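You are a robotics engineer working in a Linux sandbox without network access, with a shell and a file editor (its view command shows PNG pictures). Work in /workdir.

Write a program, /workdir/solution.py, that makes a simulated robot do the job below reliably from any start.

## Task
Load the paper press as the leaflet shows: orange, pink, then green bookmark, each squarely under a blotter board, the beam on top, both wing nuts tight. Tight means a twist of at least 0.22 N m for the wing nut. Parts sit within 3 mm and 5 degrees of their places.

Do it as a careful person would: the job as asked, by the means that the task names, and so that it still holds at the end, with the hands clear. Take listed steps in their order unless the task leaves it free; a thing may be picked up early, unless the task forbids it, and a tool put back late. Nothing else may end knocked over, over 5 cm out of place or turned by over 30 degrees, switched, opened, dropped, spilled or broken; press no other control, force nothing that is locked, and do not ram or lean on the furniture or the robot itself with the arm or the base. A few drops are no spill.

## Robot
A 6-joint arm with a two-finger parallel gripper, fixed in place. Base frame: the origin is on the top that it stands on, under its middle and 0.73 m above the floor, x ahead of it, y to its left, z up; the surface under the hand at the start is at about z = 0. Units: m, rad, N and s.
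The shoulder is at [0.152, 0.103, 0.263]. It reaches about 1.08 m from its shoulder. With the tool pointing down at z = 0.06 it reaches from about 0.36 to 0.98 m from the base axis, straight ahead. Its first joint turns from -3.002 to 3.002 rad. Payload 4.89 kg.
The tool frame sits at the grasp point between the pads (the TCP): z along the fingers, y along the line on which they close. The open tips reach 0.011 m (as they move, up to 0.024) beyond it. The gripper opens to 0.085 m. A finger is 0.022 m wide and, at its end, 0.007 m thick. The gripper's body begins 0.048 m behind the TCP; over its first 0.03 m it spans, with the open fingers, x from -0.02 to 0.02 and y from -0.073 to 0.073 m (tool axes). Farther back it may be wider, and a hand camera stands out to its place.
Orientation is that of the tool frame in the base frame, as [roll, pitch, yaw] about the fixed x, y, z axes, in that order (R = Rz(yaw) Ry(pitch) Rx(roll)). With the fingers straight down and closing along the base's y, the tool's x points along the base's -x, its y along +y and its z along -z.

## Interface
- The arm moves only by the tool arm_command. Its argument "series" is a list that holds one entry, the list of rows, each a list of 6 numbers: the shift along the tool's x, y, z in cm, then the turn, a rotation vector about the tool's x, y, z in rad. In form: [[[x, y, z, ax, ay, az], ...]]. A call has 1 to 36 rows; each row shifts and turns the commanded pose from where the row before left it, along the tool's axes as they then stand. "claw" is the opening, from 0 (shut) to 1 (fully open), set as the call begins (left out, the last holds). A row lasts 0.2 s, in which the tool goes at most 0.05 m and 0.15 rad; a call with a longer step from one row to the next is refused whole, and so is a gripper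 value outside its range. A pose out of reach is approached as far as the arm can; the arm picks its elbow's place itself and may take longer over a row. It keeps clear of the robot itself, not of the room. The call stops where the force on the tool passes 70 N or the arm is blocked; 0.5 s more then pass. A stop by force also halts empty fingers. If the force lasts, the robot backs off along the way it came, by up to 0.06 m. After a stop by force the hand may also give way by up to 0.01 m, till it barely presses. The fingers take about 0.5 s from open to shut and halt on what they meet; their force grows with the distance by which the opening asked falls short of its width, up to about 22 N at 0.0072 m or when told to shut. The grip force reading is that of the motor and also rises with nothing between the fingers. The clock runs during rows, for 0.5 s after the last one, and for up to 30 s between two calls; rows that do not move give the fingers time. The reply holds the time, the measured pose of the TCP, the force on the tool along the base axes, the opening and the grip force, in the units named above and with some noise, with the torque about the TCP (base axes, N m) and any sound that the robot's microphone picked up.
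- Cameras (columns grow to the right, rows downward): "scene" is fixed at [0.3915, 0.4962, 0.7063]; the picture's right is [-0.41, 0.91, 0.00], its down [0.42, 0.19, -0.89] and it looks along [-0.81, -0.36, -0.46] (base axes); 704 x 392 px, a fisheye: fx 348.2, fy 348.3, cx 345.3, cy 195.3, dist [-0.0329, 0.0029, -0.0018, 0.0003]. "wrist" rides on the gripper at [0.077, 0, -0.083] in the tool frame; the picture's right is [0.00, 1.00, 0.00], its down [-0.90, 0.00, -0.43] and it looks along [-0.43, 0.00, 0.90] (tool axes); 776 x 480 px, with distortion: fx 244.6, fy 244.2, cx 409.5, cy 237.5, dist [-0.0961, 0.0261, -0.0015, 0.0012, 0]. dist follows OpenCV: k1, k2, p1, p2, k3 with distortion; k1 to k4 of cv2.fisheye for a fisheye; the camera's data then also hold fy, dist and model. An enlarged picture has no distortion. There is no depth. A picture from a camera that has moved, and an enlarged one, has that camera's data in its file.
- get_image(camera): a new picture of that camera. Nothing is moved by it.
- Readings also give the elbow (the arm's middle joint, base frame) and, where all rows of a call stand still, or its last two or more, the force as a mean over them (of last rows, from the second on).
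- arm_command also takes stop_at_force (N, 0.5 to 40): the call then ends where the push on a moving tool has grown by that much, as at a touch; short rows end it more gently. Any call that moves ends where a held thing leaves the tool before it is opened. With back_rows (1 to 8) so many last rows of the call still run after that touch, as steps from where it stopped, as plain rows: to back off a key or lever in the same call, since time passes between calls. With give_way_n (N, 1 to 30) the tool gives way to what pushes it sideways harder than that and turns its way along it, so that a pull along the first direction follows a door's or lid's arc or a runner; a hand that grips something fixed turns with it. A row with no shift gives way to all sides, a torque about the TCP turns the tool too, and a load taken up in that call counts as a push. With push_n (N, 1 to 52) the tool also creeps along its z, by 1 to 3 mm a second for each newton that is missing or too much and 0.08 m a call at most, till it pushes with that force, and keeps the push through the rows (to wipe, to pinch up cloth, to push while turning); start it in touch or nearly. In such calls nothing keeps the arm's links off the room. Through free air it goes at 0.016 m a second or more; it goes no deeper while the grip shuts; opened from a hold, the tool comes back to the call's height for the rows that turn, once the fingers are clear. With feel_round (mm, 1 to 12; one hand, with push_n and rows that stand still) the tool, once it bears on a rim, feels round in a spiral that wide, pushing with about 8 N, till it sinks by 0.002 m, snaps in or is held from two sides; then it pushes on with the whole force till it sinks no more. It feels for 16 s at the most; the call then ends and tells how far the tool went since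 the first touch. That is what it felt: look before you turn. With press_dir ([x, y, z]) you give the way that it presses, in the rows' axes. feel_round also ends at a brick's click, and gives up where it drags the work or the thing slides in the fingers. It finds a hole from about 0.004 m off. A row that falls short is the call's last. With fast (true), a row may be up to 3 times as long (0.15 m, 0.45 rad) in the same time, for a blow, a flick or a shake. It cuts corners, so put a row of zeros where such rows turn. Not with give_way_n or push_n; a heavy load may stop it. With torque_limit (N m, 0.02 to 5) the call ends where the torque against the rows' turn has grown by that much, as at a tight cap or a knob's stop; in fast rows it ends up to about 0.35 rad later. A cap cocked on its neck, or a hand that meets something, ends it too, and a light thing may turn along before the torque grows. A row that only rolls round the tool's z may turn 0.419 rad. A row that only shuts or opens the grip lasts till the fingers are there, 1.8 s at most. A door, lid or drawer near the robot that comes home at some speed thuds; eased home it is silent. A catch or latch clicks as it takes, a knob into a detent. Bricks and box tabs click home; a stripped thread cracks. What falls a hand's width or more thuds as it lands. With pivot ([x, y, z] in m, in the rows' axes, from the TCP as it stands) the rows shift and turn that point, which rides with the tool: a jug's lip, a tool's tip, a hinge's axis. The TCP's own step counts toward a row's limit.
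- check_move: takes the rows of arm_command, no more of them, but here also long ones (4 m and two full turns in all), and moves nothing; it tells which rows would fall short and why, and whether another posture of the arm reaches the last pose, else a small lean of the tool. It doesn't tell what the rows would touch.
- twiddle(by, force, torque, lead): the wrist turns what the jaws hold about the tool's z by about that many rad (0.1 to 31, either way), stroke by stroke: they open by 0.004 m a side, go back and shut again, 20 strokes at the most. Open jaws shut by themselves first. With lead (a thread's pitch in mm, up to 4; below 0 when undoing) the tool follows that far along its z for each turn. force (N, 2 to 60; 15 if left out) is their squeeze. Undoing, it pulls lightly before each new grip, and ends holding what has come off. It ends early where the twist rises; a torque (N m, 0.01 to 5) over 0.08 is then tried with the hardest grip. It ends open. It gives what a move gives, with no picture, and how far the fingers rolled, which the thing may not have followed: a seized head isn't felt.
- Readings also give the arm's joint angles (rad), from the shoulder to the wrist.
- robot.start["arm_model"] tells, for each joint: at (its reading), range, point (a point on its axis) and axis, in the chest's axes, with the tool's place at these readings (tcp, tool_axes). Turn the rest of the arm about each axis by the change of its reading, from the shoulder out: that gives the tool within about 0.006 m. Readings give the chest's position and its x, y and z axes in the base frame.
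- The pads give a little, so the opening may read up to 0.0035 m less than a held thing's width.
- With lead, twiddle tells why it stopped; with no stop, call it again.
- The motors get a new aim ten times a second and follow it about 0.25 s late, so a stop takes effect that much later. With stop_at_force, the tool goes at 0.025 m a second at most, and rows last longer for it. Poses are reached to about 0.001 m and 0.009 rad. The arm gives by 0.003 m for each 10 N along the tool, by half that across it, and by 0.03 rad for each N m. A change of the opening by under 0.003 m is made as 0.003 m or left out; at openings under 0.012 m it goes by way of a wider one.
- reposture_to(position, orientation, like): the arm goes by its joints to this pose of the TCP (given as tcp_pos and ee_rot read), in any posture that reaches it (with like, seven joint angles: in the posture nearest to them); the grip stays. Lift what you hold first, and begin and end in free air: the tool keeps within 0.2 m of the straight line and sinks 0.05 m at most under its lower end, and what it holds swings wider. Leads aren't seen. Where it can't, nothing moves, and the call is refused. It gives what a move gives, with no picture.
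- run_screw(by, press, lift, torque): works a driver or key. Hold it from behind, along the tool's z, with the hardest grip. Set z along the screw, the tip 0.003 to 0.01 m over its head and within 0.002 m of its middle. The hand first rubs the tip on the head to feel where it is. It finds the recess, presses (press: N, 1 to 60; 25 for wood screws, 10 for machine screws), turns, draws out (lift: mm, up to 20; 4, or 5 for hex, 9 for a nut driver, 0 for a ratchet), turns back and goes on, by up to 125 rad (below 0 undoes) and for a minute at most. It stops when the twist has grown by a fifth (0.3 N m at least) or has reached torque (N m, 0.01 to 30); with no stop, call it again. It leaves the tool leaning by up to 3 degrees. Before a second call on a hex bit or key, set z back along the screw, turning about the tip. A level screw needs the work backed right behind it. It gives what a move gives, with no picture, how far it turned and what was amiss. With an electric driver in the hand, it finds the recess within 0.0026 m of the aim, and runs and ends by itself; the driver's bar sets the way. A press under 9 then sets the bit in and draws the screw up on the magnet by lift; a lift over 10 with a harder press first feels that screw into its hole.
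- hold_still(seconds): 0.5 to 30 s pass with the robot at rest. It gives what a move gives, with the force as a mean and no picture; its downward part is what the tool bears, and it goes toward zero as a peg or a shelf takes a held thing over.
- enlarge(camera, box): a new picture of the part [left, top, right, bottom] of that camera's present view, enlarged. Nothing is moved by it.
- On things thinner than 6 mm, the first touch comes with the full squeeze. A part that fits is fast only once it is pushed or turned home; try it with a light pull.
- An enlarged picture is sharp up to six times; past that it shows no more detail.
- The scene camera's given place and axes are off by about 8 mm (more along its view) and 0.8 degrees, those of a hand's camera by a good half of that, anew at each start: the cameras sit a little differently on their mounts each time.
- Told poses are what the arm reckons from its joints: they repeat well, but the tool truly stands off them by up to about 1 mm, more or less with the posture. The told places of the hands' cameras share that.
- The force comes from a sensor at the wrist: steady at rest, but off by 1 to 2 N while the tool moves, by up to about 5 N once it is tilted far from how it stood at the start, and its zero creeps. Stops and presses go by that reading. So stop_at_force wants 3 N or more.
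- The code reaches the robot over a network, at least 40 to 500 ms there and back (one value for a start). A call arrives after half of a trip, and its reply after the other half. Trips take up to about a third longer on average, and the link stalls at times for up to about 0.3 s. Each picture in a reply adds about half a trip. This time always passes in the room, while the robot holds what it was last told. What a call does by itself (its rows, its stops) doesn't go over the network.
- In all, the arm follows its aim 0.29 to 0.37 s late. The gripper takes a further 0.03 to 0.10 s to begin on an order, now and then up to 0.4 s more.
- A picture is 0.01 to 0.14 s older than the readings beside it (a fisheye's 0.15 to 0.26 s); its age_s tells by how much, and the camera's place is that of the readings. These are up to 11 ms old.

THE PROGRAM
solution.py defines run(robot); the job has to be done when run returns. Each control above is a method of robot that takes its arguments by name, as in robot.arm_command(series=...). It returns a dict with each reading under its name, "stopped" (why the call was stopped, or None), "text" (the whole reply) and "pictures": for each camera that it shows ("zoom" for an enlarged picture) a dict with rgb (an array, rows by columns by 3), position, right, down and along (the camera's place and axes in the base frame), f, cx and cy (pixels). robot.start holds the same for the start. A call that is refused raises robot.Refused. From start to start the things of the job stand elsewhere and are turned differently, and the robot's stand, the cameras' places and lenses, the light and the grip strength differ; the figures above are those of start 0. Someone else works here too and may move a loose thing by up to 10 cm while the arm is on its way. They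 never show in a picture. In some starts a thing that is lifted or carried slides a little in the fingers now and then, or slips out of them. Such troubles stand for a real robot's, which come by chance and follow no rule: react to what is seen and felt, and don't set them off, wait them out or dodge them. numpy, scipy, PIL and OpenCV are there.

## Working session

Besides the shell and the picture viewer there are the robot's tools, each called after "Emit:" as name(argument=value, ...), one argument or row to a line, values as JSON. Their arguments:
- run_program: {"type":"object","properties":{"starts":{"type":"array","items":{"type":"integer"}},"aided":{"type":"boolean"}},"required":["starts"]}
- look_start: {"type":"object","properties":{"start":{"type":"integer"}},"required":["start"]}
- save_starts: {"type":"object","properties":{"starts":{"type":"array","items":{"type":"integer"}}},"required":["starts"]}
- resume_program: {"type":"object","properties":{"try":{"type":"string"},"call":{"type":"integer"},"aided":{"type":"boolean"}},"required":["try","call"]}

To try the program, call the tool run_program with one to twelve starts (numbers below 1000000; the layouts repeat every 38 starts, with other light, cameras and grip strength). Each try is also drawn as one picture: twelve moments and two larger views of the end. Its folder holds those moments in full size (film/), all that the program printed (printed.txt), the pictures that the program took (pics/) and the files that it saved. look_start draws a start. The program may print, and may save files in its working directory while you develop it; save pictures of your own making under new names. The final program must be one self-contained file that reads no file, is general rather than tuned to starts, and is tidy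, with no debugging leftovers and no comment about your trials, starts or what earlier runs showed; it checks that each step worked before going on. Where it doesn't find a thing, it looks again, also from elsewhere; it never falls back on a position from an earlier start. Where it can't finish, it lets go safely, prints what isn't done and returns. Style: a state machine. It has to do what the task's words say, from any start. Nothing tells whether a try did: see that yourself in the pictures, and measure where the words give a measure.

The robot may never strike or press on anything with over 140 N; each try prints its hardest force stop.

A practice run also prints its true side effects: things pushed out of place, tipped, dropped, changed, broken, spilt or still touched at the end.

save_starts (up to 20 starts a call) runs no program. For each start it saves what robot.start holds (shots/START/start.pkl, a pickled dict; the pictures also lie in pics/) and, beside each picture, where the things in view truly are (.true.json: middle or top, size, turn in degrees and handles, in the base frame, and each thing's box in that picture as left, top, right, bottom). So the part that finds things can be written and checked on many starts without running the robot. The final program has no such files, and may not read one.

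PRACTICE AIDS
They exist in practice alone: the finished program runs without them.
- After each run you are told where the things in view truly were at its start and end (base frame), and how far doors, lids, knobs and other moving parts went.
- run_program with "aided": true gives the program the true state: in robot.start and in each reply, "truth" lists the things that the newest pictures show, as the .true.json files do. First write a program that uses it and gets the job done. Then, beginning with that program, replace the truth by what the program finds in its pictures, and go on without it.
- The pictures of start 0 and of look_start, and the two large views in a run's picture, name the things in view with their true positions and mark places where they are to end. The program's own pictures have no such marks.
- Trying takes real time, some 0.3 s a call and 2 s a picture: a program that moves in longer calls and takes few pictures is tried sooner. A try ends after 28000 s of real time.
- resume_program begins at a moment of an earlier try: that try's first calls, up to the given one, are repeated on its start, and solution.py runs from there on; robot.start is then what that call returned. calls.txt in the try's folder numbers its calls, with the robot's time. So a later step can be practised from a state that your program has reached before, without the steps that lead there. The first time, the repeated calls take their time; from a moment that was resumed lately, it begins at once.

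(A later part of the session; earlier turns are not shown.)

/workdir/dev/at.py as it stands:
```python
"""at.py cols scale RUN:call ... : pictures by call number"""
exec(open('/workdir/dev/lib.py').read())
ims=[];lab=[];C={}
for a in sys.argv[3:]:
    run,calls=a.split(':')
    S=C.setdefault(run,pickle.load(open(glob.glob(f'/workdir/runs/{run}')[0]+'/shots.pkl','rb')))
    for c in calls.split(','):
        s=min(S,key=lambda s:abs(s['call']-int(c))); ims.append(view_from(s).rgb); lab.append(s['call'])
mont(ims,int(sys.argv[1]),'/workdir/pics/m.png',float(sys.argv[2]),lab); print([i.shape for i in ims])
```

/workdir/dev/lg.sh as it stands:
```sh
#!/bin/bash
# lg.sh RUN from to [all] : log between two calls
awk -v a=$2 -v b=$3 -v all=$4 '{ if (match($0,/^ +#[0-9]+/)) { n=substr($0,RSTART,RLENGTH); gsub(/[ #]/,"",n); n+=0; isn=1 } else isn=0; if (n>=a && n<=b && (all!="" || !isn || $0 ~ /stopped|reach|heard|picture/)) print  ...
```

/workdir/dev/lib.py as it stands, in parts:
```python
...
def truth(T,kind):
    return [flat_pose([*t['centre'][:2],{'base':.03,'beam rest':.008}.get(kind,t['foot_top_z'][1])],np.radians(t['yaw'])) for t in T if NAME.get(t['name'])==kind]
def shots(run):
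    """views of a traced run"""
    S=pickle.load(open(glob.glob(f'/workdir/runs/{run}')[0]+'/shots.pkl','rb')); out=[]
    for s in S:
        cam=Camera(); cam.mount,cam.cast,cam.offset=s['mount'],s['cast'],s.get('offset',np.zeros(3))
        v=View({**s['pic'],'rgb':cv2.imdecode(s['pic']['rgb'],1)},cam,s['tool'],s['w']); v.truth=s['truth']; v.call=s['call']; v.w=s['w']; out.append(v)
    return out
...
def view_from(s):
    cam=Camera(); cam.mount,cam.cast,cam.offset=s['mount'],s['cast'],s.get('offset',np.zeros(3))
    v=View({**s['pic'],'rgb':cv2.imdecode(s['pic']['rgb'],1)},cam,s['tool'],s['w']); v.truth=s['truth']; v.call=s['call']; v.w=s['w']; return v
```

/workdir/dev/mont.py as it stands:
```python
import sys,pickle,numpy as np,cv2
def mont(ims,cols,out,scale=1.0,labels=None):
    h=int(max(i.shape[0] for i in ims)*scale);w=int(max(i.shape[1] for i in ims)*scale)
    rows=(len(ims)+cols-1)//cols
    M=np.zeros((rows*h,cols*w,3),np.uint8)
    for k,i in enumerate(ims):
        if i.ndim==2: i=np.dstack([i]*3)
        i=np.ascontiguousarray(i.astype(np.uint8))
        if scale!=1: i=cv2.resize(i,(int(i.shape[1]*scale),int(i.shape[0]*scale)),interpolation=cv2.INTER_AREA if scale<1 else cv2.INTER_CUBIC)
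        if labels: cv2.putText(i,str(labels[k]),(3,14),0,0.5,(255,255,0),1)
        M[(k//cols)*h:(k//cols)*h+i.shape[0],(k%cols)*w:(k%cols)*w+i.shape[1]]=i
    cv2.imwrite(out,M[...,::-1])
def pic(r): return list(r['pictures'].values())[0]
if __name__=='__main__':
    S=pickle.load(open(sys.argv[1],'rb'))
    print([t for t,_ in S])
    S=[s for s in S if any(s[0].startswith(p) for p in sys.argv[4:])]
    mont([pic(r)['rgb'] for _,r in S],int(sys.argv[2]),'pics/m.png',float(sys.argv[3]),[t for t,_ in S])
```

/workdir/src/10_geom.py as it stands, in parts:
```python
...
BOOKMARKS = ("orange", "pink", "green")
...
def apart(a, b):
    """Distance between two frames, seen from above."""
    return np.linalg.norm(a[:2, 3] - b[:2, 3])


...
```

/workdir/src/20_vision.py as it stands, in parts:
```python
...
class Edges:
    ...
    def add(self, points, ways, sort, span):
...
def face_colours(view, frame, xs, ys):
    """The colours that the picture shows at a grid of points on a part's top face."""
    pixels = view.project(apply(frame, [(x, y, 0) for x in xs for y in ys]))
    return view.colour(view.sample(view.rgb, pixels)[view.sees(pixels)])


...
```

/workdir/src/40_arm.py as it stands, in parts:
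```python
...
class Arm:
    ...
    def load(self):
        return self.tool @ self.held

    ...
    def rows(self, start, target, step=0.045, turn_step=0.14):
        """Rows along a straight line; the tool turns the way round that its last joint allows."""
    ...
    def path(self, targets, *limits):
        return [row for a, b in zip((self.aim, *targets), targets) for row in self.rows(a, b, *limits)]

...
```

View /workdir/pics/m.png

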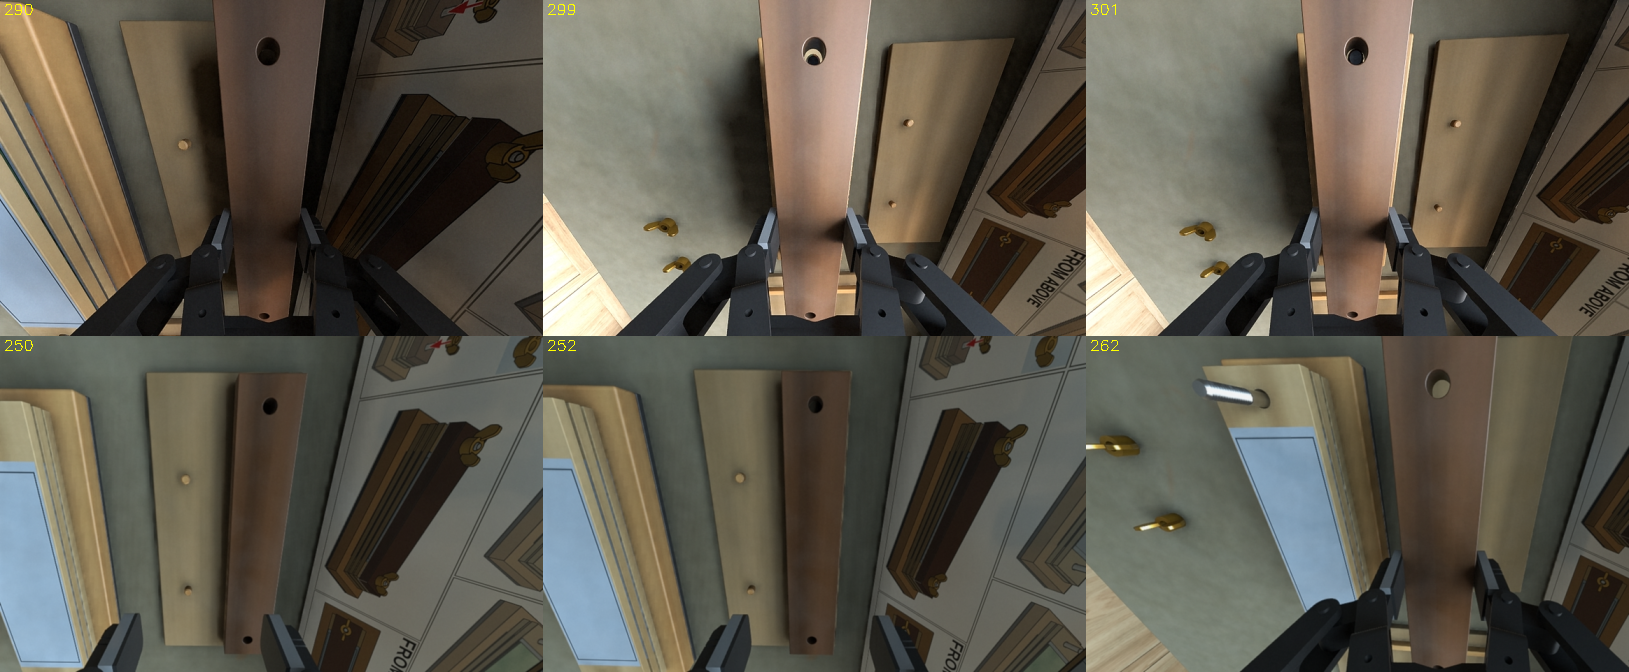

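```bash
cd /workdir && dev/lg.sh 035_start12 169 243 a | cut -c1-150 | sed 's/ Tz.*q6 [-0-9.]*//' | grep -v "^>\|picture" | head -110; python dev/at.py 3 0.7 035_start12:180,187,189,203,212,216,218,228,231
```

```text
 < check_press View (244.7 -431.1 29.9|0.0 0.0 90.3) (0.1s)
 < is_outlined True  (0.0s)
 < is_seated True  (0.0s)
 < check_layer choose  (0.1s)
== STATE find_part at call 169
 < find_parts []  (1.0s)
 < find_parts [(207.2 -194.0 18.7|0.0 0.0 93.8)]  (1.1s)
 #170 t260.1 (191.1 -264.5 139.1|-0.0 0.3 93.7) w66.1 g0.0 F[ 0.  -0.6  0.1] 
 #172 t261.8 (231.9 -239.5 139.8|-0.0 0.3 93.7) w66.1 g0.1 F[ 0.4 -0.2  0. ] 
 < inspect (207.1 -192.4 18.3|0.0 0.0 93.8)  (0.1s)
 < find_part take_part  (2.2s)
== STATE take_part at call 173
 unreachable (207.1 -192.4 33.7|0.0 0.0 93.8) would fall short: row 2, 3 (row 2: the arm would meet the robot's body; short by 0.035 m and 0.0 rad; no
 unreachable (205.4 -167.4 33.7|0.0 0.0 93.8) would fall short: row 2, 3 (row 2: the arm would meet the robot's body; short by 0.052 m and 0.0 rad; no
 unreachable (208.8 -217.3 33.7|0.0 0.0 93.8) would fall short: row 2, 3 (row 2: the arm would meet the robot's body; short by 0.014 m and 0.0 rad; no
 unreachable (207.4 -197.3 34.8|11.7 -11.0 93.3) would fall short: row 2, 3 (row 2: the arm would meet the robot's body; short by 0.004 m and 0.0 rad;
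 #179 t264.8 (213.3 -251.6 134.7|-0.1 0.1 93.7) w59.8 g0.1 F[0.7 0.1 0.1] 
 #180 t266.6 (211.2 -247.5 50.7|-0.1 0.1 93.7) w59.8 g0.0 F[0.2 0.1 0.5] 
 #181 t268.6 (210.7 -248.3 35.1|-0.1 0.1 93.7) w59.8 g0.4 F[0.9 0.2 0.9] 
 #182 t270.2 (210.6 -248.7 38.7|-0.0 0.2 93.7) w47.3 g3.4 F[-0.4  1.6 17.1]
 #183 t271.6 (210.6 -248.4 50.1|-0.1 0.1 93.7) w45.8 g0.1 F[-0.1 -0.1 -0.5] stopped in row 4: the held thing left the tool
 ! take_part SETBACK the held part slipped out of the fingers
== STATE recover at call 183
 #184 t273.2 (210.6 -248.3 50.0|-0.1 0.1 93.7) w58.1 g0.1 F[ 0.  -0.2 -0.2]
 #185 t274.6 (210.4 -247.9 89.8|-0.1 0.1 93.7) w58.1 g0.0 F[ 0.1  0.  -0.2] 
 < release None  (0.0s)
 < recover choose  (0.0s)
== STATE find_part at call 185
 #186 t276.0 (191.2 -264.4 140.8|-0.1 0.1 93.7) w66.1 g0.1 F[ 0.4 -0.1 -0.2] 
 #188 t277.6 (232.9 -238.6 139.3|-0.1 0.1 93.7) w66.1 g0.1 F[0.3 0.  0.5] 
 < inspect (207.0 -192.3 18.0|0.0 0.0 93.2)  (0.1s)
 < find_part take_part  (0.1s)
== STATE take_part at call 189
 unreachable (207.0 -192.3 33.4|0.0 0.0 93.2) would fall short: row 2, 3 (row 2: the arm would meet the robot's body; short by 0.035 m and 0.0 rad; no
 unreachable (205.6 -167.4 33.4|0.0 0.0 93.2) would fall short: row 2, 3 (row 2: the arm would meet the robot's body; short by 0.052 m and 0.0 rad; no
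 unreachable (208.4 -217.3 33.4|0.0 0.0 93.2) would fall short: row 2, 3 (row 2: the arm would meet the robot's body; short by 0.014 m and 0.0 rad; no
 unreachable (207.3 -197.2 34.6|11.6 -11.0 92.7) would fall short: row 2, 3 (row 2: the arm would meet the robot's body; short by 0.004 m and 0.0 rad;
 unreachable (205.9 -172.3 34.6|11.6 -11.0 92.7) would fall short: row 2, 3 (row 2: the arm would meet the robot's body; short by 0.006 m and 0.0 rad;
 #196 t280.4 (209.0 -232.1 135.3|11.4 -10.9 92.7) w59.8 g0.1 F[ 1.   0.2 -0.2] 
 #197 t282.4 (208.9 -226.3 51.3|11.6 -11.1 92.7) w59.8 g0.0 F[0.3 0.  0.7] 
 #198 t284.4 (209.2 -222.6 35.2|11.6 -11.1 92.7) w59.8 g0.0 F[ 0.1 -0.2 -0.1] 
 #199 t286.0 (209.2 -222.6 35.1|11.6 -11.1 92.7) w50.0 g10.1 F[ 0.1  0.  -0.2]
 #200 t287.8 (208.7 -222.8 55.2|11.6 -11.1 92.7) w50.0 g10.4 F[ 0.   0.5 -0.6] 
 < measure_held 0.0001 (25.3 -0.4 24.1|0.2 -14.4 0.0) (0.1s)
 < take_part carry_part  (0.1s)
== STATE carry_part at call 201
 < way_clear True  (0.0s)
 #203 t291.1 (140.0 -461.8 84.8|11.5 -11.5 89.9) w50.0 g10.2 F[-0.2  0.5  0.1]
 < carry None  (0.0s)
 < is_outlined True  (0.0s)
 < press_is_unchanged True  (0.1s)
 < measure_held 0.0003 (25.3 -0.3 24.1|0.1 -14.6 0.1) (0.1s)
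 < carry_part lay_part  (0.2s)
== STATE lay_part at call 205
 #206 t293.5 (245.0 -461.7 76.7|11.3 -11.5 89.9) w50.0 g10.3 F[ 0.5 -0.2  0. ] 
 < measure_held 0.0006 (25.2 -0.2 23.9|0.2 -14.3 -0.0) (0.1s)
 < align None  (0.1s)
 #208 t295.3 (245.0 -462.1 72.8|11.4 -11.4 89.9) w50.0 g10.6 F[-0.1  0.2  1.8] stopped in row 3: FORCE
 #209 t296.3 (245.1 -462.0 72.9|11.4 -11.4 89.9) w50.0 g10.3 F[0.5 0.  1.3] 
 #210 t297.9 (245.1 -462.0 72.9|11.4 -11.4 89.9) w64.4 g0.1 F[0.2 0.1 0.5]
 < lay_part check_layer  (0.1s)
== STATE check_layer at call 210
 #211 t299.7 (244.4 -448.9 164.9|0.0 -0.2 90.3) w70.3 g0.0 F[ 1.2 -0.5 -0.2] 
 < check_press View (244.7 -430.9 29.9|0.0 0.0 90.3) (0.1s)
 < is_outlined True  (0.0s)
 < is_seated False  (0.0s)
 ! check_layer SETBACK the green does not lie in its place
== STATE recover at call 212
 #213 t301.6 (244.3 -448.9 164.7|0.0 -0.2 90.3) w82.3 g0.0 F[ 1.2 -0.6  0.2]
 #214 t303.0 (244.5 -448.7 205.5|0.0 -0.2 90.3) w82.3 g0.0 F[ 0.1 -0.1  0. ] 
 < release None  (0.0s)
 < recover choose  (0.0s)
== STATE find_part at call 214
 #215 t304.4 (200.1 -442.9 166.5|0.1 -0.3 90.3) w66.5 g0.1 F[ 0.7 -0.2  0.2] 
 #217 t305.9 (244.2 -443.1 166.6|0.1 -0.3 90.3) w66.5 g0.0 F[ 0.5 -0.5  0.1] 
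 < inspect (244.5 -431.5 52.0|0.0 0.0 90.3)  (0.1s)
 < find_part take_part  (0.1s)
== STATE take_part at call 218
 #220 t308.1 (244.4 -460.9 164.9|22.4 -22.2 88.4) w60.5 g0.0 F[0.4 0.6 0.7] 
 #221 t310.0 (244.2 -450.2 83.5|22.4 -22.2 88.4) w60.5 g0.0 F[-0.2  0.2  0.1] 
 #222 t311.1 (245.0 -449.1 83.6|22.4 -22.2 88.4) w60.5 g0.1 F[0.3 0.2 0.2] 
 #223 t313.1 (244.4 -441.6 68.9|22.4 -22.2 88.4) w60.5 g0.2 F[-0.3  0.   0.3] 
 #224 t314.7 (244.7 -441.8 69.2|22.7 -22.2 88.2) w56.0 g27.5 F[ 0.3 -0.4  1.9]
 ! take_part SETBACK the fingers did not get the green
== STATE recover at call 224
 #225 t316.3 (244.7 -441.8 69.2|22.7 -22.2 88.2) w67.9 g0.0 F[-0.3 -0.2  0.8]
 #226 t317.9 (244.8 -441.5 109.4|22.7 -22.2 88.2) w67.9 g0.0 F[0.6 0.1 0.2] 
 < release None  (0.0s)
 < recover choose  (0.0s)
== STATE find_part at call 226
 #227 t319.9 (199.7 -443.3 166.9|-0.2 0.0 90.2) w65.1 g0.0 F[ 0.7 -0.3 -0.1] 
 #229 t321.4 (244.2 -443.1 166.9|-0.0 -0.0 90.3) w65.1 g0.0 F[0.1 0.2 0.1] 
 < find_parts []  (1.2s)
 < inspect None  (1.4s)
 #232 t327.2 (329.5 -531.2 329.0|35.7 -0.1 176.2) w85.1 g0.1 F[ 0.  -1.2 -1.5] 
 < find_parts []  (1.3s)
 #234 t331.0 (330.3 -279.1 331.3|35.9 -0.5 176.3) w85.1 g0.0 F[ 0.4 -1.4 -1.1] 
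 < find_parts []  (1.1s)
 #236 t335.7 (307.6 -761.7 328.9|36.0 -0.7 176.3) w85.1 g0.1 F[ 0.5 -0.7 -0.9] 
 < find_parts []  (1.1s)
 #238 t339.3 (109.9 -579.9 329.6|35.7 -0.3 176.3) w85.1 g0.1 F[ 0.6 -0.4 -1. ] 
 < find_parts []  (1.2s)
 #240 t343.0 (146.7 -815.2 329.5|35.7 0.0 176.1) w85.1 g0.1 F[ 0.3 -0.7 -1. ] 
 < find_parts []  (1.1s)
 ! find_part SETBACK the green was not found
== STATE recover at call 241
 #242 t345.8 (146.7 -815.1 329.6|35.7 0.2 176.1) w85.1 g0.1 F[ 0.  -0.6 -1.4]
 #243 t347.4 (146.7 -815.5 370.0|35.7 0.2 176.1) w85.1 g0.0 F[ 0.4 -1.2 -1.3] 
 < release None  (0.0s)
 < recover choose  (0.0s)
[(481, 776, 3), (481, 776, 3), (481, 776, 3), (481, 776, 3), (481, 776, 3), (481, 776, 3), (481, 776, 3), (481, 776, 3), (480, 776, 3)]
```

View /workdir/pics/m.png

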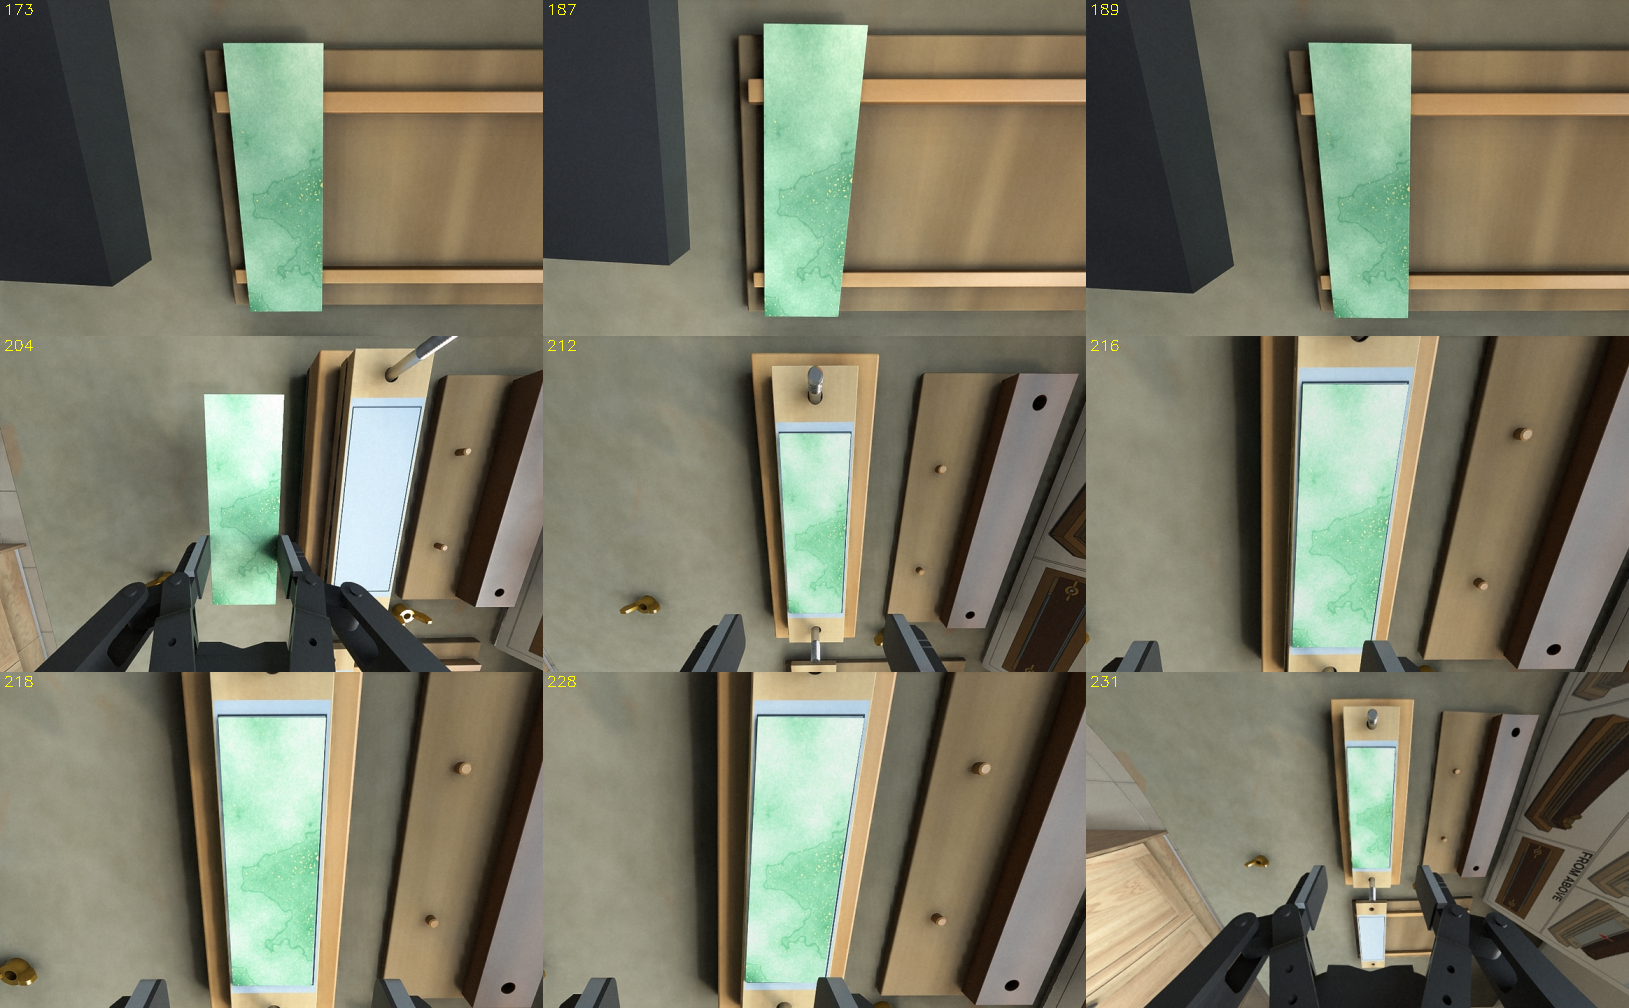

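```bash
cd /workdir && cat > dev/t_col.py <<'EOF'
exec(open('/workdir/dev/lib.py').read())
import os
seen=set(); D=[]
for f in sorted(glob.glob('/workdir/runs/0[123]*/states.pkl'),reverse=True):
    d=os.path.dirname(f); st=int(d.split('start')[1])
    if st in seen: continue
    S=pickle.load(open(d+'/shots.pkl','rb'))
    if len(S)<20 or S[10]['truth'] is None: continue
    seen.add(st); rows={}
    for s in S[8:110]:
        if s['truth'] is None or s['pic'].get('dist') is not None: continue
        v=None
        for kind in ('orange','pink','green','board','beam'):
            for fr in truth(s['truth'],kind):
                if kind=='board' and fr[2,3]>0.03: continue
                if kind in BOOKMARKS and fr[2,3]>0.02: continue
                if apart(fr,s['tool'])>0.06 or s['tool'][2,3]<0.1: continue
                v=v or view_from(s)
                c=face_colours(v,fr,np.linspace(-0.068,0.068,15),np.linspace(-0.018,0.018,5))
                if len(c)>50: rows.setdefault(kind,[]).append(c)
    cast=S[10]['cast']
    print(st,d[-12:],'cast r-g %.2f b-g %.2f'%(cast[0]-cast[1],cast[2]-cast[1]))
    for k,cs in rows.items():
        c=np.vstack(cs); q=lambda x:np.percentile(x,[20,50,80])
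        print('    %-7s r-g'%k,q(c[:,0]-c[:,1]),'b-g',q(c[:,2]-c[:,1]),'min',np.round(q(np.exp(c.min(1))-8)))
EOF
python dev/t_col.py
```

```text
4 s/035_start4 cast r-g -0.05 b-g -0.11
    orange  r-g [0.33 0.38 0.47] b-g [-0.74 -0.56 -0.48] min [58. 74. 90.]
    beam    r-g [0.22 0.25 0.28] b-g [-0.14 -0.1  -0.06] min [46. 54. 62.]
    green   r-g [-0.41 -0.31 -0.26] b-g [-0.08 -0.05 -0.04] min [100. 122. 135.]
    board   r-g [-0.14 -0.13 -0.13] b-g [0.22 0.23 0.23] min [159. 164. 168.]
    pink    r-g [0.39 0.51 0.63] b-g [0.33 0.4  0.47] min [ 87. 103. 120.]
28 /035_start28 cast r-g -0.06 b-g -0.06
    orange  r-g [0.23 0.29 0.37] b-g [-0.44 -0.37 -0.31] min [104. 124. 145.]
    beam    r-g [0.09 0.11 0.14] b-g [0.05 0.07 0.09] min [ 90. 108. 127.]
    green   r-g [-0.36 -0.28 -0.25] b-g [-0.05 -0.03 -0.02] min [120. 139. 155.]
    board   r-g [-0.14 -0.13 -0.12] b-g [0.18 0.19 0.2 ] min [170. 176. 187.]
    pink    r-g [0.32 0.41 0.49] b-g [0.29 0.34 0.39] min [118. 135. 154.]
16 /035_start16 cast r-g -0.05 b-g -0.08
    board   r-g [-0.14 -0.13 -0.12] b-g [0.22 0.23 0.23] min [109. 126. 133.]
    beam    r-g [0.22 0.26 0.28] b-g [-0.14 -0.1  -0.06] min [29. 40. 58.]
    orange  r-g [0.35 0.41 0.52] b-g [-0.76 -0.58 -0.5 ] min [34. 46. 55.]
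    green   r-g [-0.43 -0.33 -0.27] b-g [-0.1  -0.06 -0.05] min [71. 86. 97.]
    pink    r-g [0.43 0.54 0.66] b-g [0.31 0.37 0.43] min [47. 56. 67.]
12 /035_start12 cast r-g 0.01 b-g -0.13
    board   r-g [-0.11 -0.11 -0.1 ] b-g [0.19 0.2  0.21] min [165. 182. 189.]
    beam    r-g [0.24 0.27 0.29] b-g [-0.17 -0.14 -0.1 ] min [42. 47. 51.]
    orange  r-g [0.24 0.3  0.4 ] b-g [-0.66 -0.49 -0.41] min [ 75. 102. 118.]
    green   r-g [-0.41 -0.31 -0.27] b-g [-0.09 -0.05 -0.04] min [108. 131. 149.]
    pink    r-g [0.38 0.51 0.65] b-g [0.29 0.36 0.43] min [105. 126. 143.]
11 /035_start11 cast r-g 0.02 b-g -0.12
    board   r-g [-0.09 -0.09 -0.08] b-g [0.14 0.17 0.18] min [184. 200. 218.]
    beam    r-g [0.16 0.2  0.23] b-g [-0.08 -0.05 -0.  ] min [52. 59. 67.]
    orange  r-g [0.32 0.39 0.46] b-g [-0.65 -0.55 -0.47] min [64. 78. 92.]
    pink    r-g [0.42 0.51 0.63] b-g [0.27 0.34 0.39] min [ 76.  89. 104.]
0 s/035_start0 cast r-g -0.05 b-g -0.06
    orange  r-g [0.27 0.33 0.41] b-g [-0.43 -0.37 -0.31] min [ 98. 112. 129.]
    pink    r-g [0.33 0.44 0.5 ] b-g [0.29 0.35 0.39] min [122. 138. 154.]
    beam    r-g [0.08 0.11 0.14] b-g [0.04 0.07 0.09] min [ 96. 111. 124.]
    green   r-g [-0.37 -0.3  -0.26] b-g [-0.06 -0.04 -0.03] min [105. 124. 137.]
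    board   r-g [-0.14 -0.13 -0.12] b-g [0.17 0.19 0.21] min [175. 185. 191.]
14 /033_start14 cast r-g -0.06 b-g -0.05
    orange  r-g [0.11 0.17 0.25] b-g [-0.39 -0.33 -0.28] min [134. 154. 172.]
    beam    r-g [0.09 0.12 0.16] b-g [0.02 0.05 0.07] min [116. 138. 158.]
    green   r-g [-0.34 -0.28 -0.23] b-g [-0.06 -0.04 -0.01] min [149. 168. 188.]
    board   r-g [-0.11 -0.08 -0.04] b-g [0.05 0.05 0.06] min [215. 225. 234.]
    pink    r-g [0.23 0.36 0.48] b-g [0.22 0.33 0.38] min [156. 177. 206.]
1 s/033_start1 cast r-g 0.00 b-g -0.09
    orange  r-g [0.14 0.24 0.35] b-g [-0.5  -0.43 -0.35] min [ 97. 120. 145.]
    board   r-g [-0.12 -0.1  -0.08] b-g [0.09 0.12 0.15] min [198. 215. 224.]
    beam    r-g [0.11 0.17 0.22] b-g [-0.06 -0.01  0.05] min [ 79.  95. 112.]
    green   r-g [-0.36 -0.29 -0.26] b-g [-0.09 -0.05 -0.02] min [135. 152. 172.]
    pink    r-g [0.34 0.47 0.58] b-g [0.31 0.35 0.4 ] min [112. 128. 145.]
7 s/030_start7 cast r-g 0.00 b-g -0.06
    orange  r-g [0.31 0.38 0.46] b-g [-0.76 -0.58 -0.49] min [59. 77. 92.]
```

```bash
cd /workdir && dev/lg.sh 035_start16 505 524 a | cut -c1-150 | sed 's/ Tz.*q6 [-0-9.]*//' | grep -v "^>" | tail -32; dev/lg.sh 035_start28 330 425 a | cut -c1-170 | sed 's/ Tz.*q6 [-0-9.]*//' | grep -v "^>\|picture" | head -130; python dev/at.py 3 0.6 035_start16:510,512,514,516,518,520
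```

```text
 #505 t957.3 (243.7 -527.1 106.3|-0.0 0.2 56.9) w55.5 g0.1 F[ 0.9 -0.2  0.1]
 #506 t959.0 (243.6 -527.1 146.5|-0.0 0.2 56.9) w55.5 g0.2 F[-0.1  0.1 -1.1] 
 < leave_nut None  (0.0s)
 #507 t961.2 (243.8 -447.6 164.5|-0.3 0.2 90.1) w70.8 g0.1 F[ 0.7 -0.5 -0.8] 
 #508 picture 113
 #509 picture 114
 #510 t964.2 (244.0 -432.1 164.5|-0.2 0.1 89.5) w70.8 g0.1 F[ 0.4 -0.6 -1.2] 
 #511 picture 115
 < check_press View (244.2 -413.1 29.6|0.0 0.0 90.0) (1.0s)
 #512 t966.2 (284.3 -375.9 218.8|-0.2 0.1 90.0) w85.2 g0.0 F[ 0.2 -0.8 -0.6] 
 #513 picture 116
 #514 t968.2 (204.7 -376.0 218.4|-0.1 -0.1 90.0) w85.2 g0.1 F[ 0.7 -0.3 -1. ] 
 #515 picture 117
 #516 t970.4 (243.5 -286.0 218.4|-0.0 -0.0 90.0) w85.2 g0.1 F[ 0.  -0.9 -0.6] 
 #517 picture 118
 < nut_on_stud None  (1.5s)
 #518 t974.7 (285.2 -569.8 218.2|0.1 -0.1 90.0) w85.2 g0.1 F[ 0.2  0.8 -0.2] 
 #519 picture 119
 #520 t976.7 (204.2 -570.8 219.2|-0.1 -0.1 90.0) w85.2 g0.1 F[1.  0.6 0. ] 
 #521 picture 120
 #522 t979.0 (244.0 -480.5 218.7|-0.0 -0.0 90.0) w85.2 g0.0 F[ 0.  -0.9 -0.4] 
 #523 picture 121
 < nut_on_stud None  (1.6s)
 < check_nuts choose  (4.1s)
== STATE find_nut at call 523
 < brass_spots [[  52. -606.   12.] [  52. -526.   12.] [ 334. -252.   12.]]  (0.1s)
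 < brass_spots [[  70. -600.   42.] [  68. -526.   42.]]  (0.1s)
 < brass_spots [[  96. -592.   90.] [  96. -526.   90.]]  (0.1s)
 < brass_seen [[  52. -606.   12.] [  52. -526.   12.] [ 334. -252.   12.]]  (0.2s)
 #524 t983.4 (92.0 -666.3 136.7|0.0 -0.2 90.0) w85.2 g0.0 F[ 1.2  0.1 -0.3] 
 #330 t485.6 (244.5 -581.4 62.2|-0.4 -0.6 90.2) w56.1 g28.8 F[0.  0.1 1.3] stopped in row 13: FORCE
 #331 t486.5 (244.3 -581.2 62.9|-0.3 -0.7 90.2) w56.1 g28.7 F[-0.4  0.3 -0.2] 
 #332 t488.0 (244.3 -581.3 62.9|-0.4 -0.7 90.2) w70.0 g0.1 F[-0.4  0.   0.2]
 < lay_part check_layer  (1.9s)
== STATE check_layer at call 332
 #333 t489.5 (245.1 -598.5 164.7|-0.1 -0.4 90.2) w70.0 g0.1 F[-0.5 -0.1  0.2] 
 < check_press View (245.2 -580.2 29.6|0.0 0.0 90.0) (0.1s)
 < is_outlined True  (0.0s)
 < is_seated True  (0.0s)
 < check_layer choose  (0.1s)
== STATE find_part at call 334
 < find_parts [(243.7 -308.9 16.6|0.0 0.0 80.8)]  (1.1s)
 #335 t493.2 (197.5 -314.1 139.6|-0.2 0.1 80.7) w66.0 g0.1 F[-0.3 -0.3  0.4] 
 #337 t494.7 (242.0 -320.3 139.5|-0.2 0.0 80.7) w66.0 g0.0 F[-0.7 -0.3  0.2] 
 < inspect (243.0 -308.6 16.8|0.0 0.0 80.8)  (0.1s)
 < find_part take_part  (1.2s)
== STATE take_part at call 338
 #340 t496.1 (243.4 -308.7 133.5|-0.2 0.0 80.7) w60.1 g0.1 F[-0.3 -0.2  1.2] 
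 #341 t497.8 (242.8 -308.4 49.4|0.1 -0.1 80.7) w60.1 g0.1 F[0.1 0.  0.2] 
 #342 t499.8 (242.8 -308.6 33.4|0.1 -0.1 80.7) w60.1 g0.1 F[-0.1  0.1  0.6] 
 #343 t501.4 (242.8 -308.5 33.5|0.1 -0.1 80.8) w50.2 g11.6 F[0.1 0.2 6.8]
 #344 t502.3 (242.8 -308.4 33.6|0.1 -0.1 80.7) w50.2 g10.6 F[-0.5 -0.1  0.7] stopped in row 1: FORCE
 ! take_part SETBACK the part is caught and cannot be lifted
== STATE recover at call 344
 < recover put_back  (0.0s)
== STATE put_back at call 344
 #345 t503.3 (242.8 -308.5 33.5|0.1 -0.1 80.7) w50.2 g11.1 F[-0.6  0.1  1.4] stopped in row 2: FORCE
 #346 t504.2 (242.8 -308.4 33.5|0.1 -0.1 80.7) w50.2 g11.0 F[-0.7  0.3  1. ] 
 #347 t505.8 (242.8 -308.4 33.5|0.1 -0.1 80.7) w64.0 g0.1 F[-0.6  0.2  0.6]
 < put_back review_stack  (0.0s)
== STATE review_stack at call 347
 #348 t508.7 (244.8 -598.0 165.8|-0.0 0.2 90.0) w70.0 g0.1 F[0.1 0.1 0.7] 
 < check_press View (245.3 -580.4 29.6|0.0 0.0 90.0) (0.1s)
 < is_outlined True  (0.0s)
 < is_seated True  (0.0s)
 < review_stack choose  (0.1s)
== STATE find_part at call 349
 #350 t511.2 (196.6 -312.6 139.9|-0.1 0.1 80.9) w66.3 g0.0 F[ 0.1 -0.2  0.6] 
 #352 t512.7 (241.6 -320.1 139.8|0.1 0.1 80.9) w66.3 g0.0 F[-0.9 -0.2  0.1] 
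 < inspect (242.8 -308.5 17.3|-0.0 0.0 80.8)  (0.1s)
 < find_part take_part  (0.1s)
== STATE take_part at call 353
 #355 t514.2 (246.5 -283.8 134.1|-0.1 0.1 80.9) w60.1 g0.0 F[ 0.2 -0.2  0.7] 
 #356 t515.9 (247.0 -283.8 50.1|0.0 0.0 80.9) w60.1 g0.1 F[-0.4 -0.2  0.6] 
 #357 t517.8 (247.1 -283.9 33.9|0.0 0.0 80.9) w60.1 g0.1 F[-0.4 -0.2  0.7] 
 #358 t519.4 (247.1 -283.9 33.8|-0.0 -0.0 80.3) w50.2 g11.2 F[-0.4 -0.3  0.4]
 #359 t521.1 (247.2 -283.8 53.5|-0.0 -0.0 80.3) w50.2 g10.9 F[ 0.2 -0.2  0. ] 
 < measure_held 0.0009 (-24.9 0.4 16.4|0.1 -0.2 -0.2) (0.1s)
 < take_part carry_part  (0.1s)
== STATE carry_part at call 360
 < way_clear True  (0.0s)
 #362 t524.5 (139.8 -555.5 83.9|-0.0 -0.3 89.6) w50.2 g11.7 F[0.3 0.2 0.1]
 < carry None  (0.0s)
 < is_outlined True  (0.0s)
 < press_is_unchanged True  (0.1s)
 < measure_held 0.0225 (-24.7 -0.1 22.4|-0.3 9.6 0.5) (0.1s)
 < carry_part lay_part  (0.2s)
== STATE lay_part at call 364
 #365 t526.7 (245.3 -552.7 78.3|-7.3 7.7 90.3) w50.2 g12.4 F[-0.7 -0.5  0.7] 
 #366 t527.8 (245.2 -552.6 77.1|-7.3 7.7 90.3) w50.2 g12.0 F[-0.9 -0.6  0.7] 
 < measure_held 0.0005 (-24.8 0.1 22.4|-0.7 9.6 0.3) (0.1s)
 < align None  (0.1s)
 #368 t529.5 (245.4 -552.8 71.9|-7.3 7.7 90.3) w50.2 g11.6 F[-0.3 -0.1  1. ] stopped in row 4: FORCE
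 #369 t530.4 (245.4 -552.8 72.0|-7.3 7.7 90.3) w50.2 g11.5 F[ 0.1 -0.1  0.9] 
 #370 t531.9 (245.4 -552.8 72.0|-7.3 7.7 90.3) w64.4 g0.1 F[0.  0.  0.2]
 < lay_part check_layer  (0.1s)
== STATE check_layer at call 370
 #371 t533.6 (245.1 -598.5 165.2|-0.3 -0.0 90.0) w70.3 g0.1 F[0.  0.3 0.7] 
 < check_press View (245.3 -580.3 29.6|0.0 0.0 90.0) (0.1s)
 < is_outlined True  (0.0s)
 < is_seated True  (0.0s)
 < check_layer choose  (0.1s)
== STATE find_part at call 372
 #373 t537.8 (329.8 -530.1 330.4|-35.6 0.3 -176.4) w85.1 g0.0 F[-0.8 -0.2 -1.3] 
 < find_parts []  (1.1s)
 #375 t541.2 (329.0 -280.0 330.0|-35.6 -0.1 -176.4) w85.1 g0.0 F[-0.8 -0.1 -0.3] 
 < find_parts []  (1.4s)
 #377 t545.9 (308.3 -762.0 329.4|-35.6 0.1 -176.4) w85.1 g0.1 F[-0.6  0.2 -0.5] 
 < find_parts [(397.6 -841.7 23.4|0.0 0.0 97.2)]  (1.4s)
 #379 t551.2 (345.9 -833.9 139.7|-0.1 0.1 97.2) w72.3 g0.2 F[-0.1 -0.5 -0.1] 
 #381 t552.5 (385.8 -818.4 139.9|-0.1 0.1 97.3) w72.3 g0.0 F[-0.7 -0.1  0.4] 
 < inspect (396.5 -841.5 22.9|0.0 0.0 97.2)  (0.2s)
 < find_part take_part  (4.2s)
== STATE take_part at call 382
 #384 t554.0 (387.5 -819.1 135.6|-0.1 0.1 97.3) w66.3 g0.0 F[ 0.1 -0.3  0.5] 
 #385 t555.7 (396.7 -841.1 54.2|-0.2 0.0 97.3) w66.3 g0.0 F[-0.3 -0.4  0.7] 
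 #386 t557.6 (396.4 -841.0 36.1|-0.1 0.1 97.3) w66.3 g0.1 F[-0.2 -0.3  0.7] 
 #387 t559.2 (396.4 -841.9 36.7|-0.3 0.1 97.3) w56.1 g29.8 F[-0.3 -0.3  3. ]
 #388 t561.1 (396.6 -841.5 56.2|-0.2 0.0 97.3) w56.1 g28.6 F[ 0.   0.1 -0.5] 
 < measure_held 0.0006 (0.5 0.1 13.7|0.2 -0.1 0.2) (0.9s)
 < take_part carry_part  (1.0s)
== STATE carry_part at call 389
 < way_clear True  (0.0s)
 #391 t565.8 (141.2 -581.1 89.3|-0.2 -0.2 90.4) w11.2 g4.3 F[-0.1 -0.4  0.3]
 ! carry SETBACK the held part slipped out of the fingers
 ! carry_part SETBACK the held part slipped out of the fingers
== STATE recover at call 391
 < recover put_back  (0.0s)
== STATE put_back at call 391
 < way_clear True  (0.0s)
 #393 t569.5 (397.5 -841.1 56.6|-0.2 0.2 97.3) w0.0 g22.1 F[-0.6 -0.4  0.5] 
 ! carry SETBACK the held part slipped out of the fingers
 ! put_back SETBACK the held part slipped out of the fingers
== STATE recover at call 393
 #394 t571.2 (397.3 -841.2 57.1|-0.2 0.2 97.3) w52.5 g0.0 F[-0.5 -0.5  0.3]
 #395 t572.7 (397.2 -841.2 97.0|-0.2 0.2 97.3) w52.5 g0.1 F[ 0.  -0.4  0.3] 
 < release None  (0.0s)
 < recover choose  (0.0s)
== STATE find_part at call 395
 #396 t574.2 (344.9 -833.2 140.6|-0.3 0.1 97.3) w72.3 g0.0 F[ 0.2  0.3 -0.2] 
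 #398 t575.5 (385.5 -819.1 140.1|-0.2 0.2 97.3) w72.3 g0.0 F[-0.1 -0.6  0.6] 
 < find_parts []  (1.3s)
 < inspect None  (1.7s)
 #401 t581.1 (329.7 -530.4 330.5|35.5 0.1 176.3) w85.1 g0.0 F[-0.8 -0.3 -0.6] 
 < find_parts [(141.8 -581.2 6.6|0.0 0.0 90.5)]  (1.3s)
 #403 t586.6 (96.9 -593.1 139.7|0.0 -0.2 90.4) w72.3 g0.0 F[0.  0.  0.9] 
 #405 t587.9 (141.5 -592.7 139.7|0.2 -0.2 90.4) w72.3 g0.0 F[-0.7  0.2  0.6] 
 < inspect (141.3 -580.8 7.1|0.0 0.0 90.5)  (0.2s)
 < find_part take_part  (3.2s)
== STATE take_part at call 406
 #408 t589.6 (141.3 -581.1 120.2|0.1 -0.1 90.4) w66.3 g0.1 F[ 0.  -0.3  0.6] 
 #409 t591.3 (141.5 -580.6 38.7|0.2 -0.2 90.4) w66.3 g0.0 F[-0.2 -0.2  0.7] 
 #410 t593.2 (141.4 -580.6 20.1|0.1 -0.1 90.4) w66.3 g0.0 F[0.1 0.1 0.9] 
 #411 t594.8 (141.5 -580.5 20.3|0.2 -0.2 90.4) w56.1 g28.7 F[-0.4  0.3  0.4]
 #412 t596.7 (141.4 -581.3 39.8|0.2 -0.2 90.4) w56.1 g29.3 F[-0.6  0.2 -0.7] 
 < measure_held 0.0007 (0.1 0.3 13.0|0.3 -0.5 0.0) (0.1s)
 < take_part carry_part  (0.1s)
== STATE carry_part at call 413
 < way_clear True  (0.0s)
 #415 t598.6 (140.3 -581.0 88.2|0.2 -0.5 90.4) w5.0 g3.7 F[-0.7  0.3 -0.1]
[(480, 776, 3), (481, 776, 3), (481, 776, 3), (481, 776, 3), (481, 776, 3), (481, 776, 3)]
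```

View /workdir/pics/m.png

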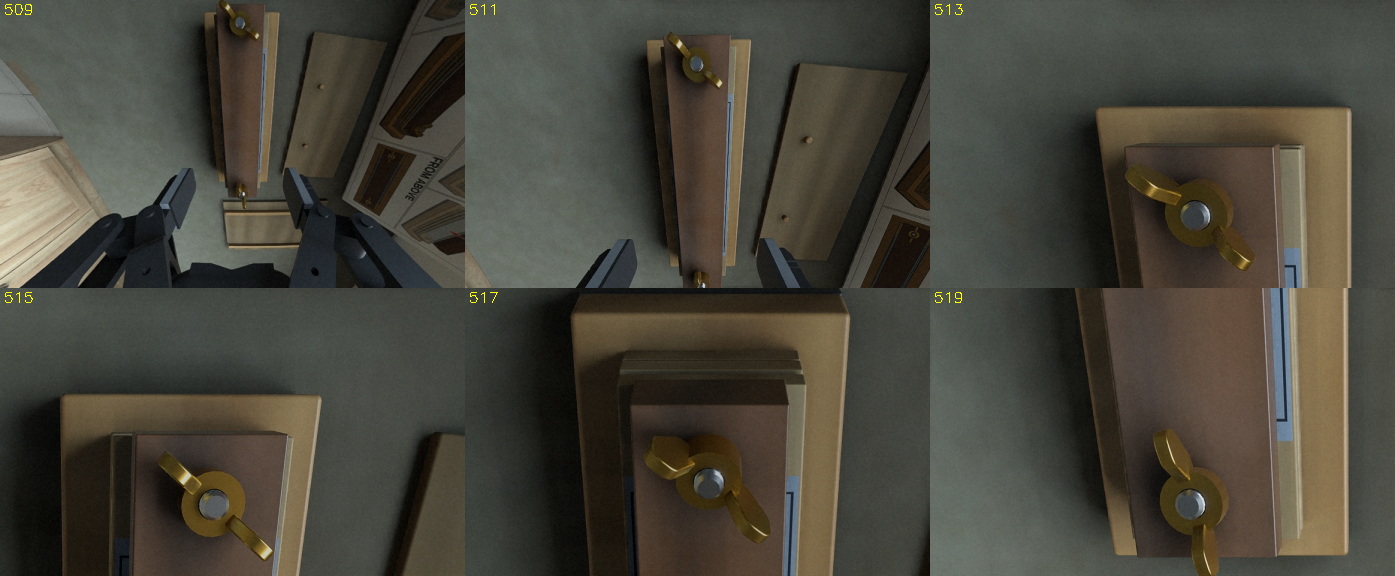

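```bash
cd /workdir && grep -h "out of reach\|unreachable" runs/035_start0/log.txt | sed 's/ w[0-9.]* g.*q6//' | cut -c1-230 | awk 'NR%12==1' | head -24; dev/lg.sh 035_start0 246 262 a | grep -v picture | cut -c1-260; cat dev/x_reach.py | head -30
```

```text
   unreachable (-40.3 -519.4 25.9|0.0 0.0 0.0) would fall short: row 5, 6, 7, 8 (row 5: the arm would meet the robot's body; short by 0.066 m and 0.262 rad; no clear posture reaches the last pose from here; it does with the tool t
   unreachable (-39.9 -519.5 26.9|0.0 0.0 -0.3) would fall short: row 1, 2, 3, 4 (row 1: the arm would meet the robot's body; short by 0.073 m and 0.0 rad; no clear posture reaches the last pose from here; it does with the tool tu
      #288 t486.0 (-22.1 -599.0 131.2|0.2 -0.0 89.9) -0.36 out of reach, approached as far as the arm can: row 3 (row 3: the arm would meet the robot's body; short by 0.031 m and 0.0 rad)
   unreachable (-10.4 -576.6 24.2|0.0 0.0 106.5) would fall short: row 1 (row 1: the arm would meet the robot's body; short by 0.021 m and 0.279 rad; another posture of the arm reaches the last pose)
   unreachable (-39.7 -520.3 27.4|0.0 0.0 -0.7) would fall short: row 1, 2, 3, 4, 5 (row 1: the arm would meet the robot's body; short by 0.021 m and 0.105 rad; no clear posture reaches the last pose from here; it does with the to
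 #246 t431.2 (77.3 -435.1 65.6|0.1 0.1 -30.8) w20.8 g21.8 F[-0.2  0.2 -1.3] Tz0.000 q6 1.83 
 < take_nut park_nut tips False stands False span 0.0225 (77.7 -435.2 25.2|0.0 0.0 -30.9) (0.8s)
== STATE park_nut at call 246
> park_nut
 unreachable (-40.5 -520.1 27.0|0.0 0.0 -0.9) would fall short: row 1, 2, 3, 4, 5 (row 1: the arm would meet the robot's body; short by 0.019 m and 0.07 rad; no clear posture reaches the last pose fro
 unreachable (-40.5 -560.1 27.0|0.0 0.0 -0.9) would fall short: row 1, 2, 3, 4, 5 (row 1: the arm would meet the robot's body; short by 0.027 m and 0.07 rad; another posture of the arm reaches the las
 #250 t433.9 (18.7 -544.7 130.0|0.1 -0.0 -10.9) w20.8 g21.9 F[ 0.4  0.4 -0.8] Tz0.020 q6 1.44 out of reach, approached as far as the arm can: row 7 (row 7: the arm would meet the robot's body; short b
 ! park_nut SETBACK a pose was not reached
== STATE recover at call 250
> recover
 < recover park_nut  (0.0s)
== STATE park_nut at call 250
> park_nut
 unreachable (-40.5 -520.1 27.0|0.0 0.0 -0.9) would fall short: row 1, 2, 3, 4 (row 1: the arm would meet the robot's body; short by 0.064 m and 0.175 rad; no clear posture reaches the last pose from 
 unreachable (-40.5 -560.1 27.0|0.0 0.0 -0.9) would fall short: row 1, 2, 3, 4 (row 1: the arm would meet the robot's body; short by 0.061 m and 0.175 rad; another posture of the arm reaches the last 
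 unreachable (-10.5 -600.1 27.0|0.0 0.0 -0.9) would fall short: row 1, 2 (row 1: the arm would meet the robot's body; short by 0.063 m and 0.175 rad; another posture of the arm reaches the last pose)
 unreachable (-40.5 -600.1 27.0|0.0 0.0 -0.9) would fall short: row 1, 2, 3, 4 (row 1: the arm would meet the robot's body; short by 0.081 m and 0.175 rad; another posture of the arm reaches the last 
 #256 t436.1 (49.6 -640.1 129.7|-0.4 -0.2 -1.2) w20.8 g22.4 F[-0.4  0.5 -1.4] Tz0.020 q6 1.36 
 #257 t438.1 (49.4 -640.7 39.0|-0.2 -0.2 -0.7) w20.8 g21.8 F[-0.2  0.1 -0.8] Tz0.030 q6 1.35 
 #258 t440.5 (49.3 -640.5 25.5|-0.2 -0.2 -0.7) w20.8 g22.3 F[-0.6  0.4  0.1] Tz0.000 q6 1.35 stopped in row 9: FORCE
 #259 t441.5 (49.3 -640.5 25.5|-0.2 -0.2 -0.7) w20.8 g21.5 F[-0.8  0.6 -0.2] Tz0.000 q6 1.35 
 #260 t443.0 (49.3 -640.4 26.4|-0.2 -0.2 -0.7) w37.2 g0.1 F[-0.3  0.4 -0.5] Tz0.020 q6 1.35
 #261 t444.8 (49.2 -640.2 76.6|-0.2 -0.2 -0.7) w37.2 g0.0 F[-0.1  0.2 -0.9] Tz0.020 q6 1.35 
 < park_nut find_nut  (0.1s)
== STATE find_nut at call 261
> find_nut
> inspect_nut [  50. -640.    8.]
 #262 t448.5 (89.8 -700.2 132.3|0.0 -0.3 89.9) w85.2 g0.1 F[-0.2  0.7 -0.7] Tz0.000 q6 -0.15 
def _take(self):
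    arm=self.arm
    for lean in (0,-.25,-.5,-.7):
        print(lean,end=': ')
        for along in (0,-.025,-.04,-.055,-.066):
            g=self.part@pose((along,0,-.0045),pointing_down(0,lean))@pose((0,0,-finger_reach(.05)))
            print(int(arm.can_come_to(g)),end='')
        print()
Job.take_part=_take
```

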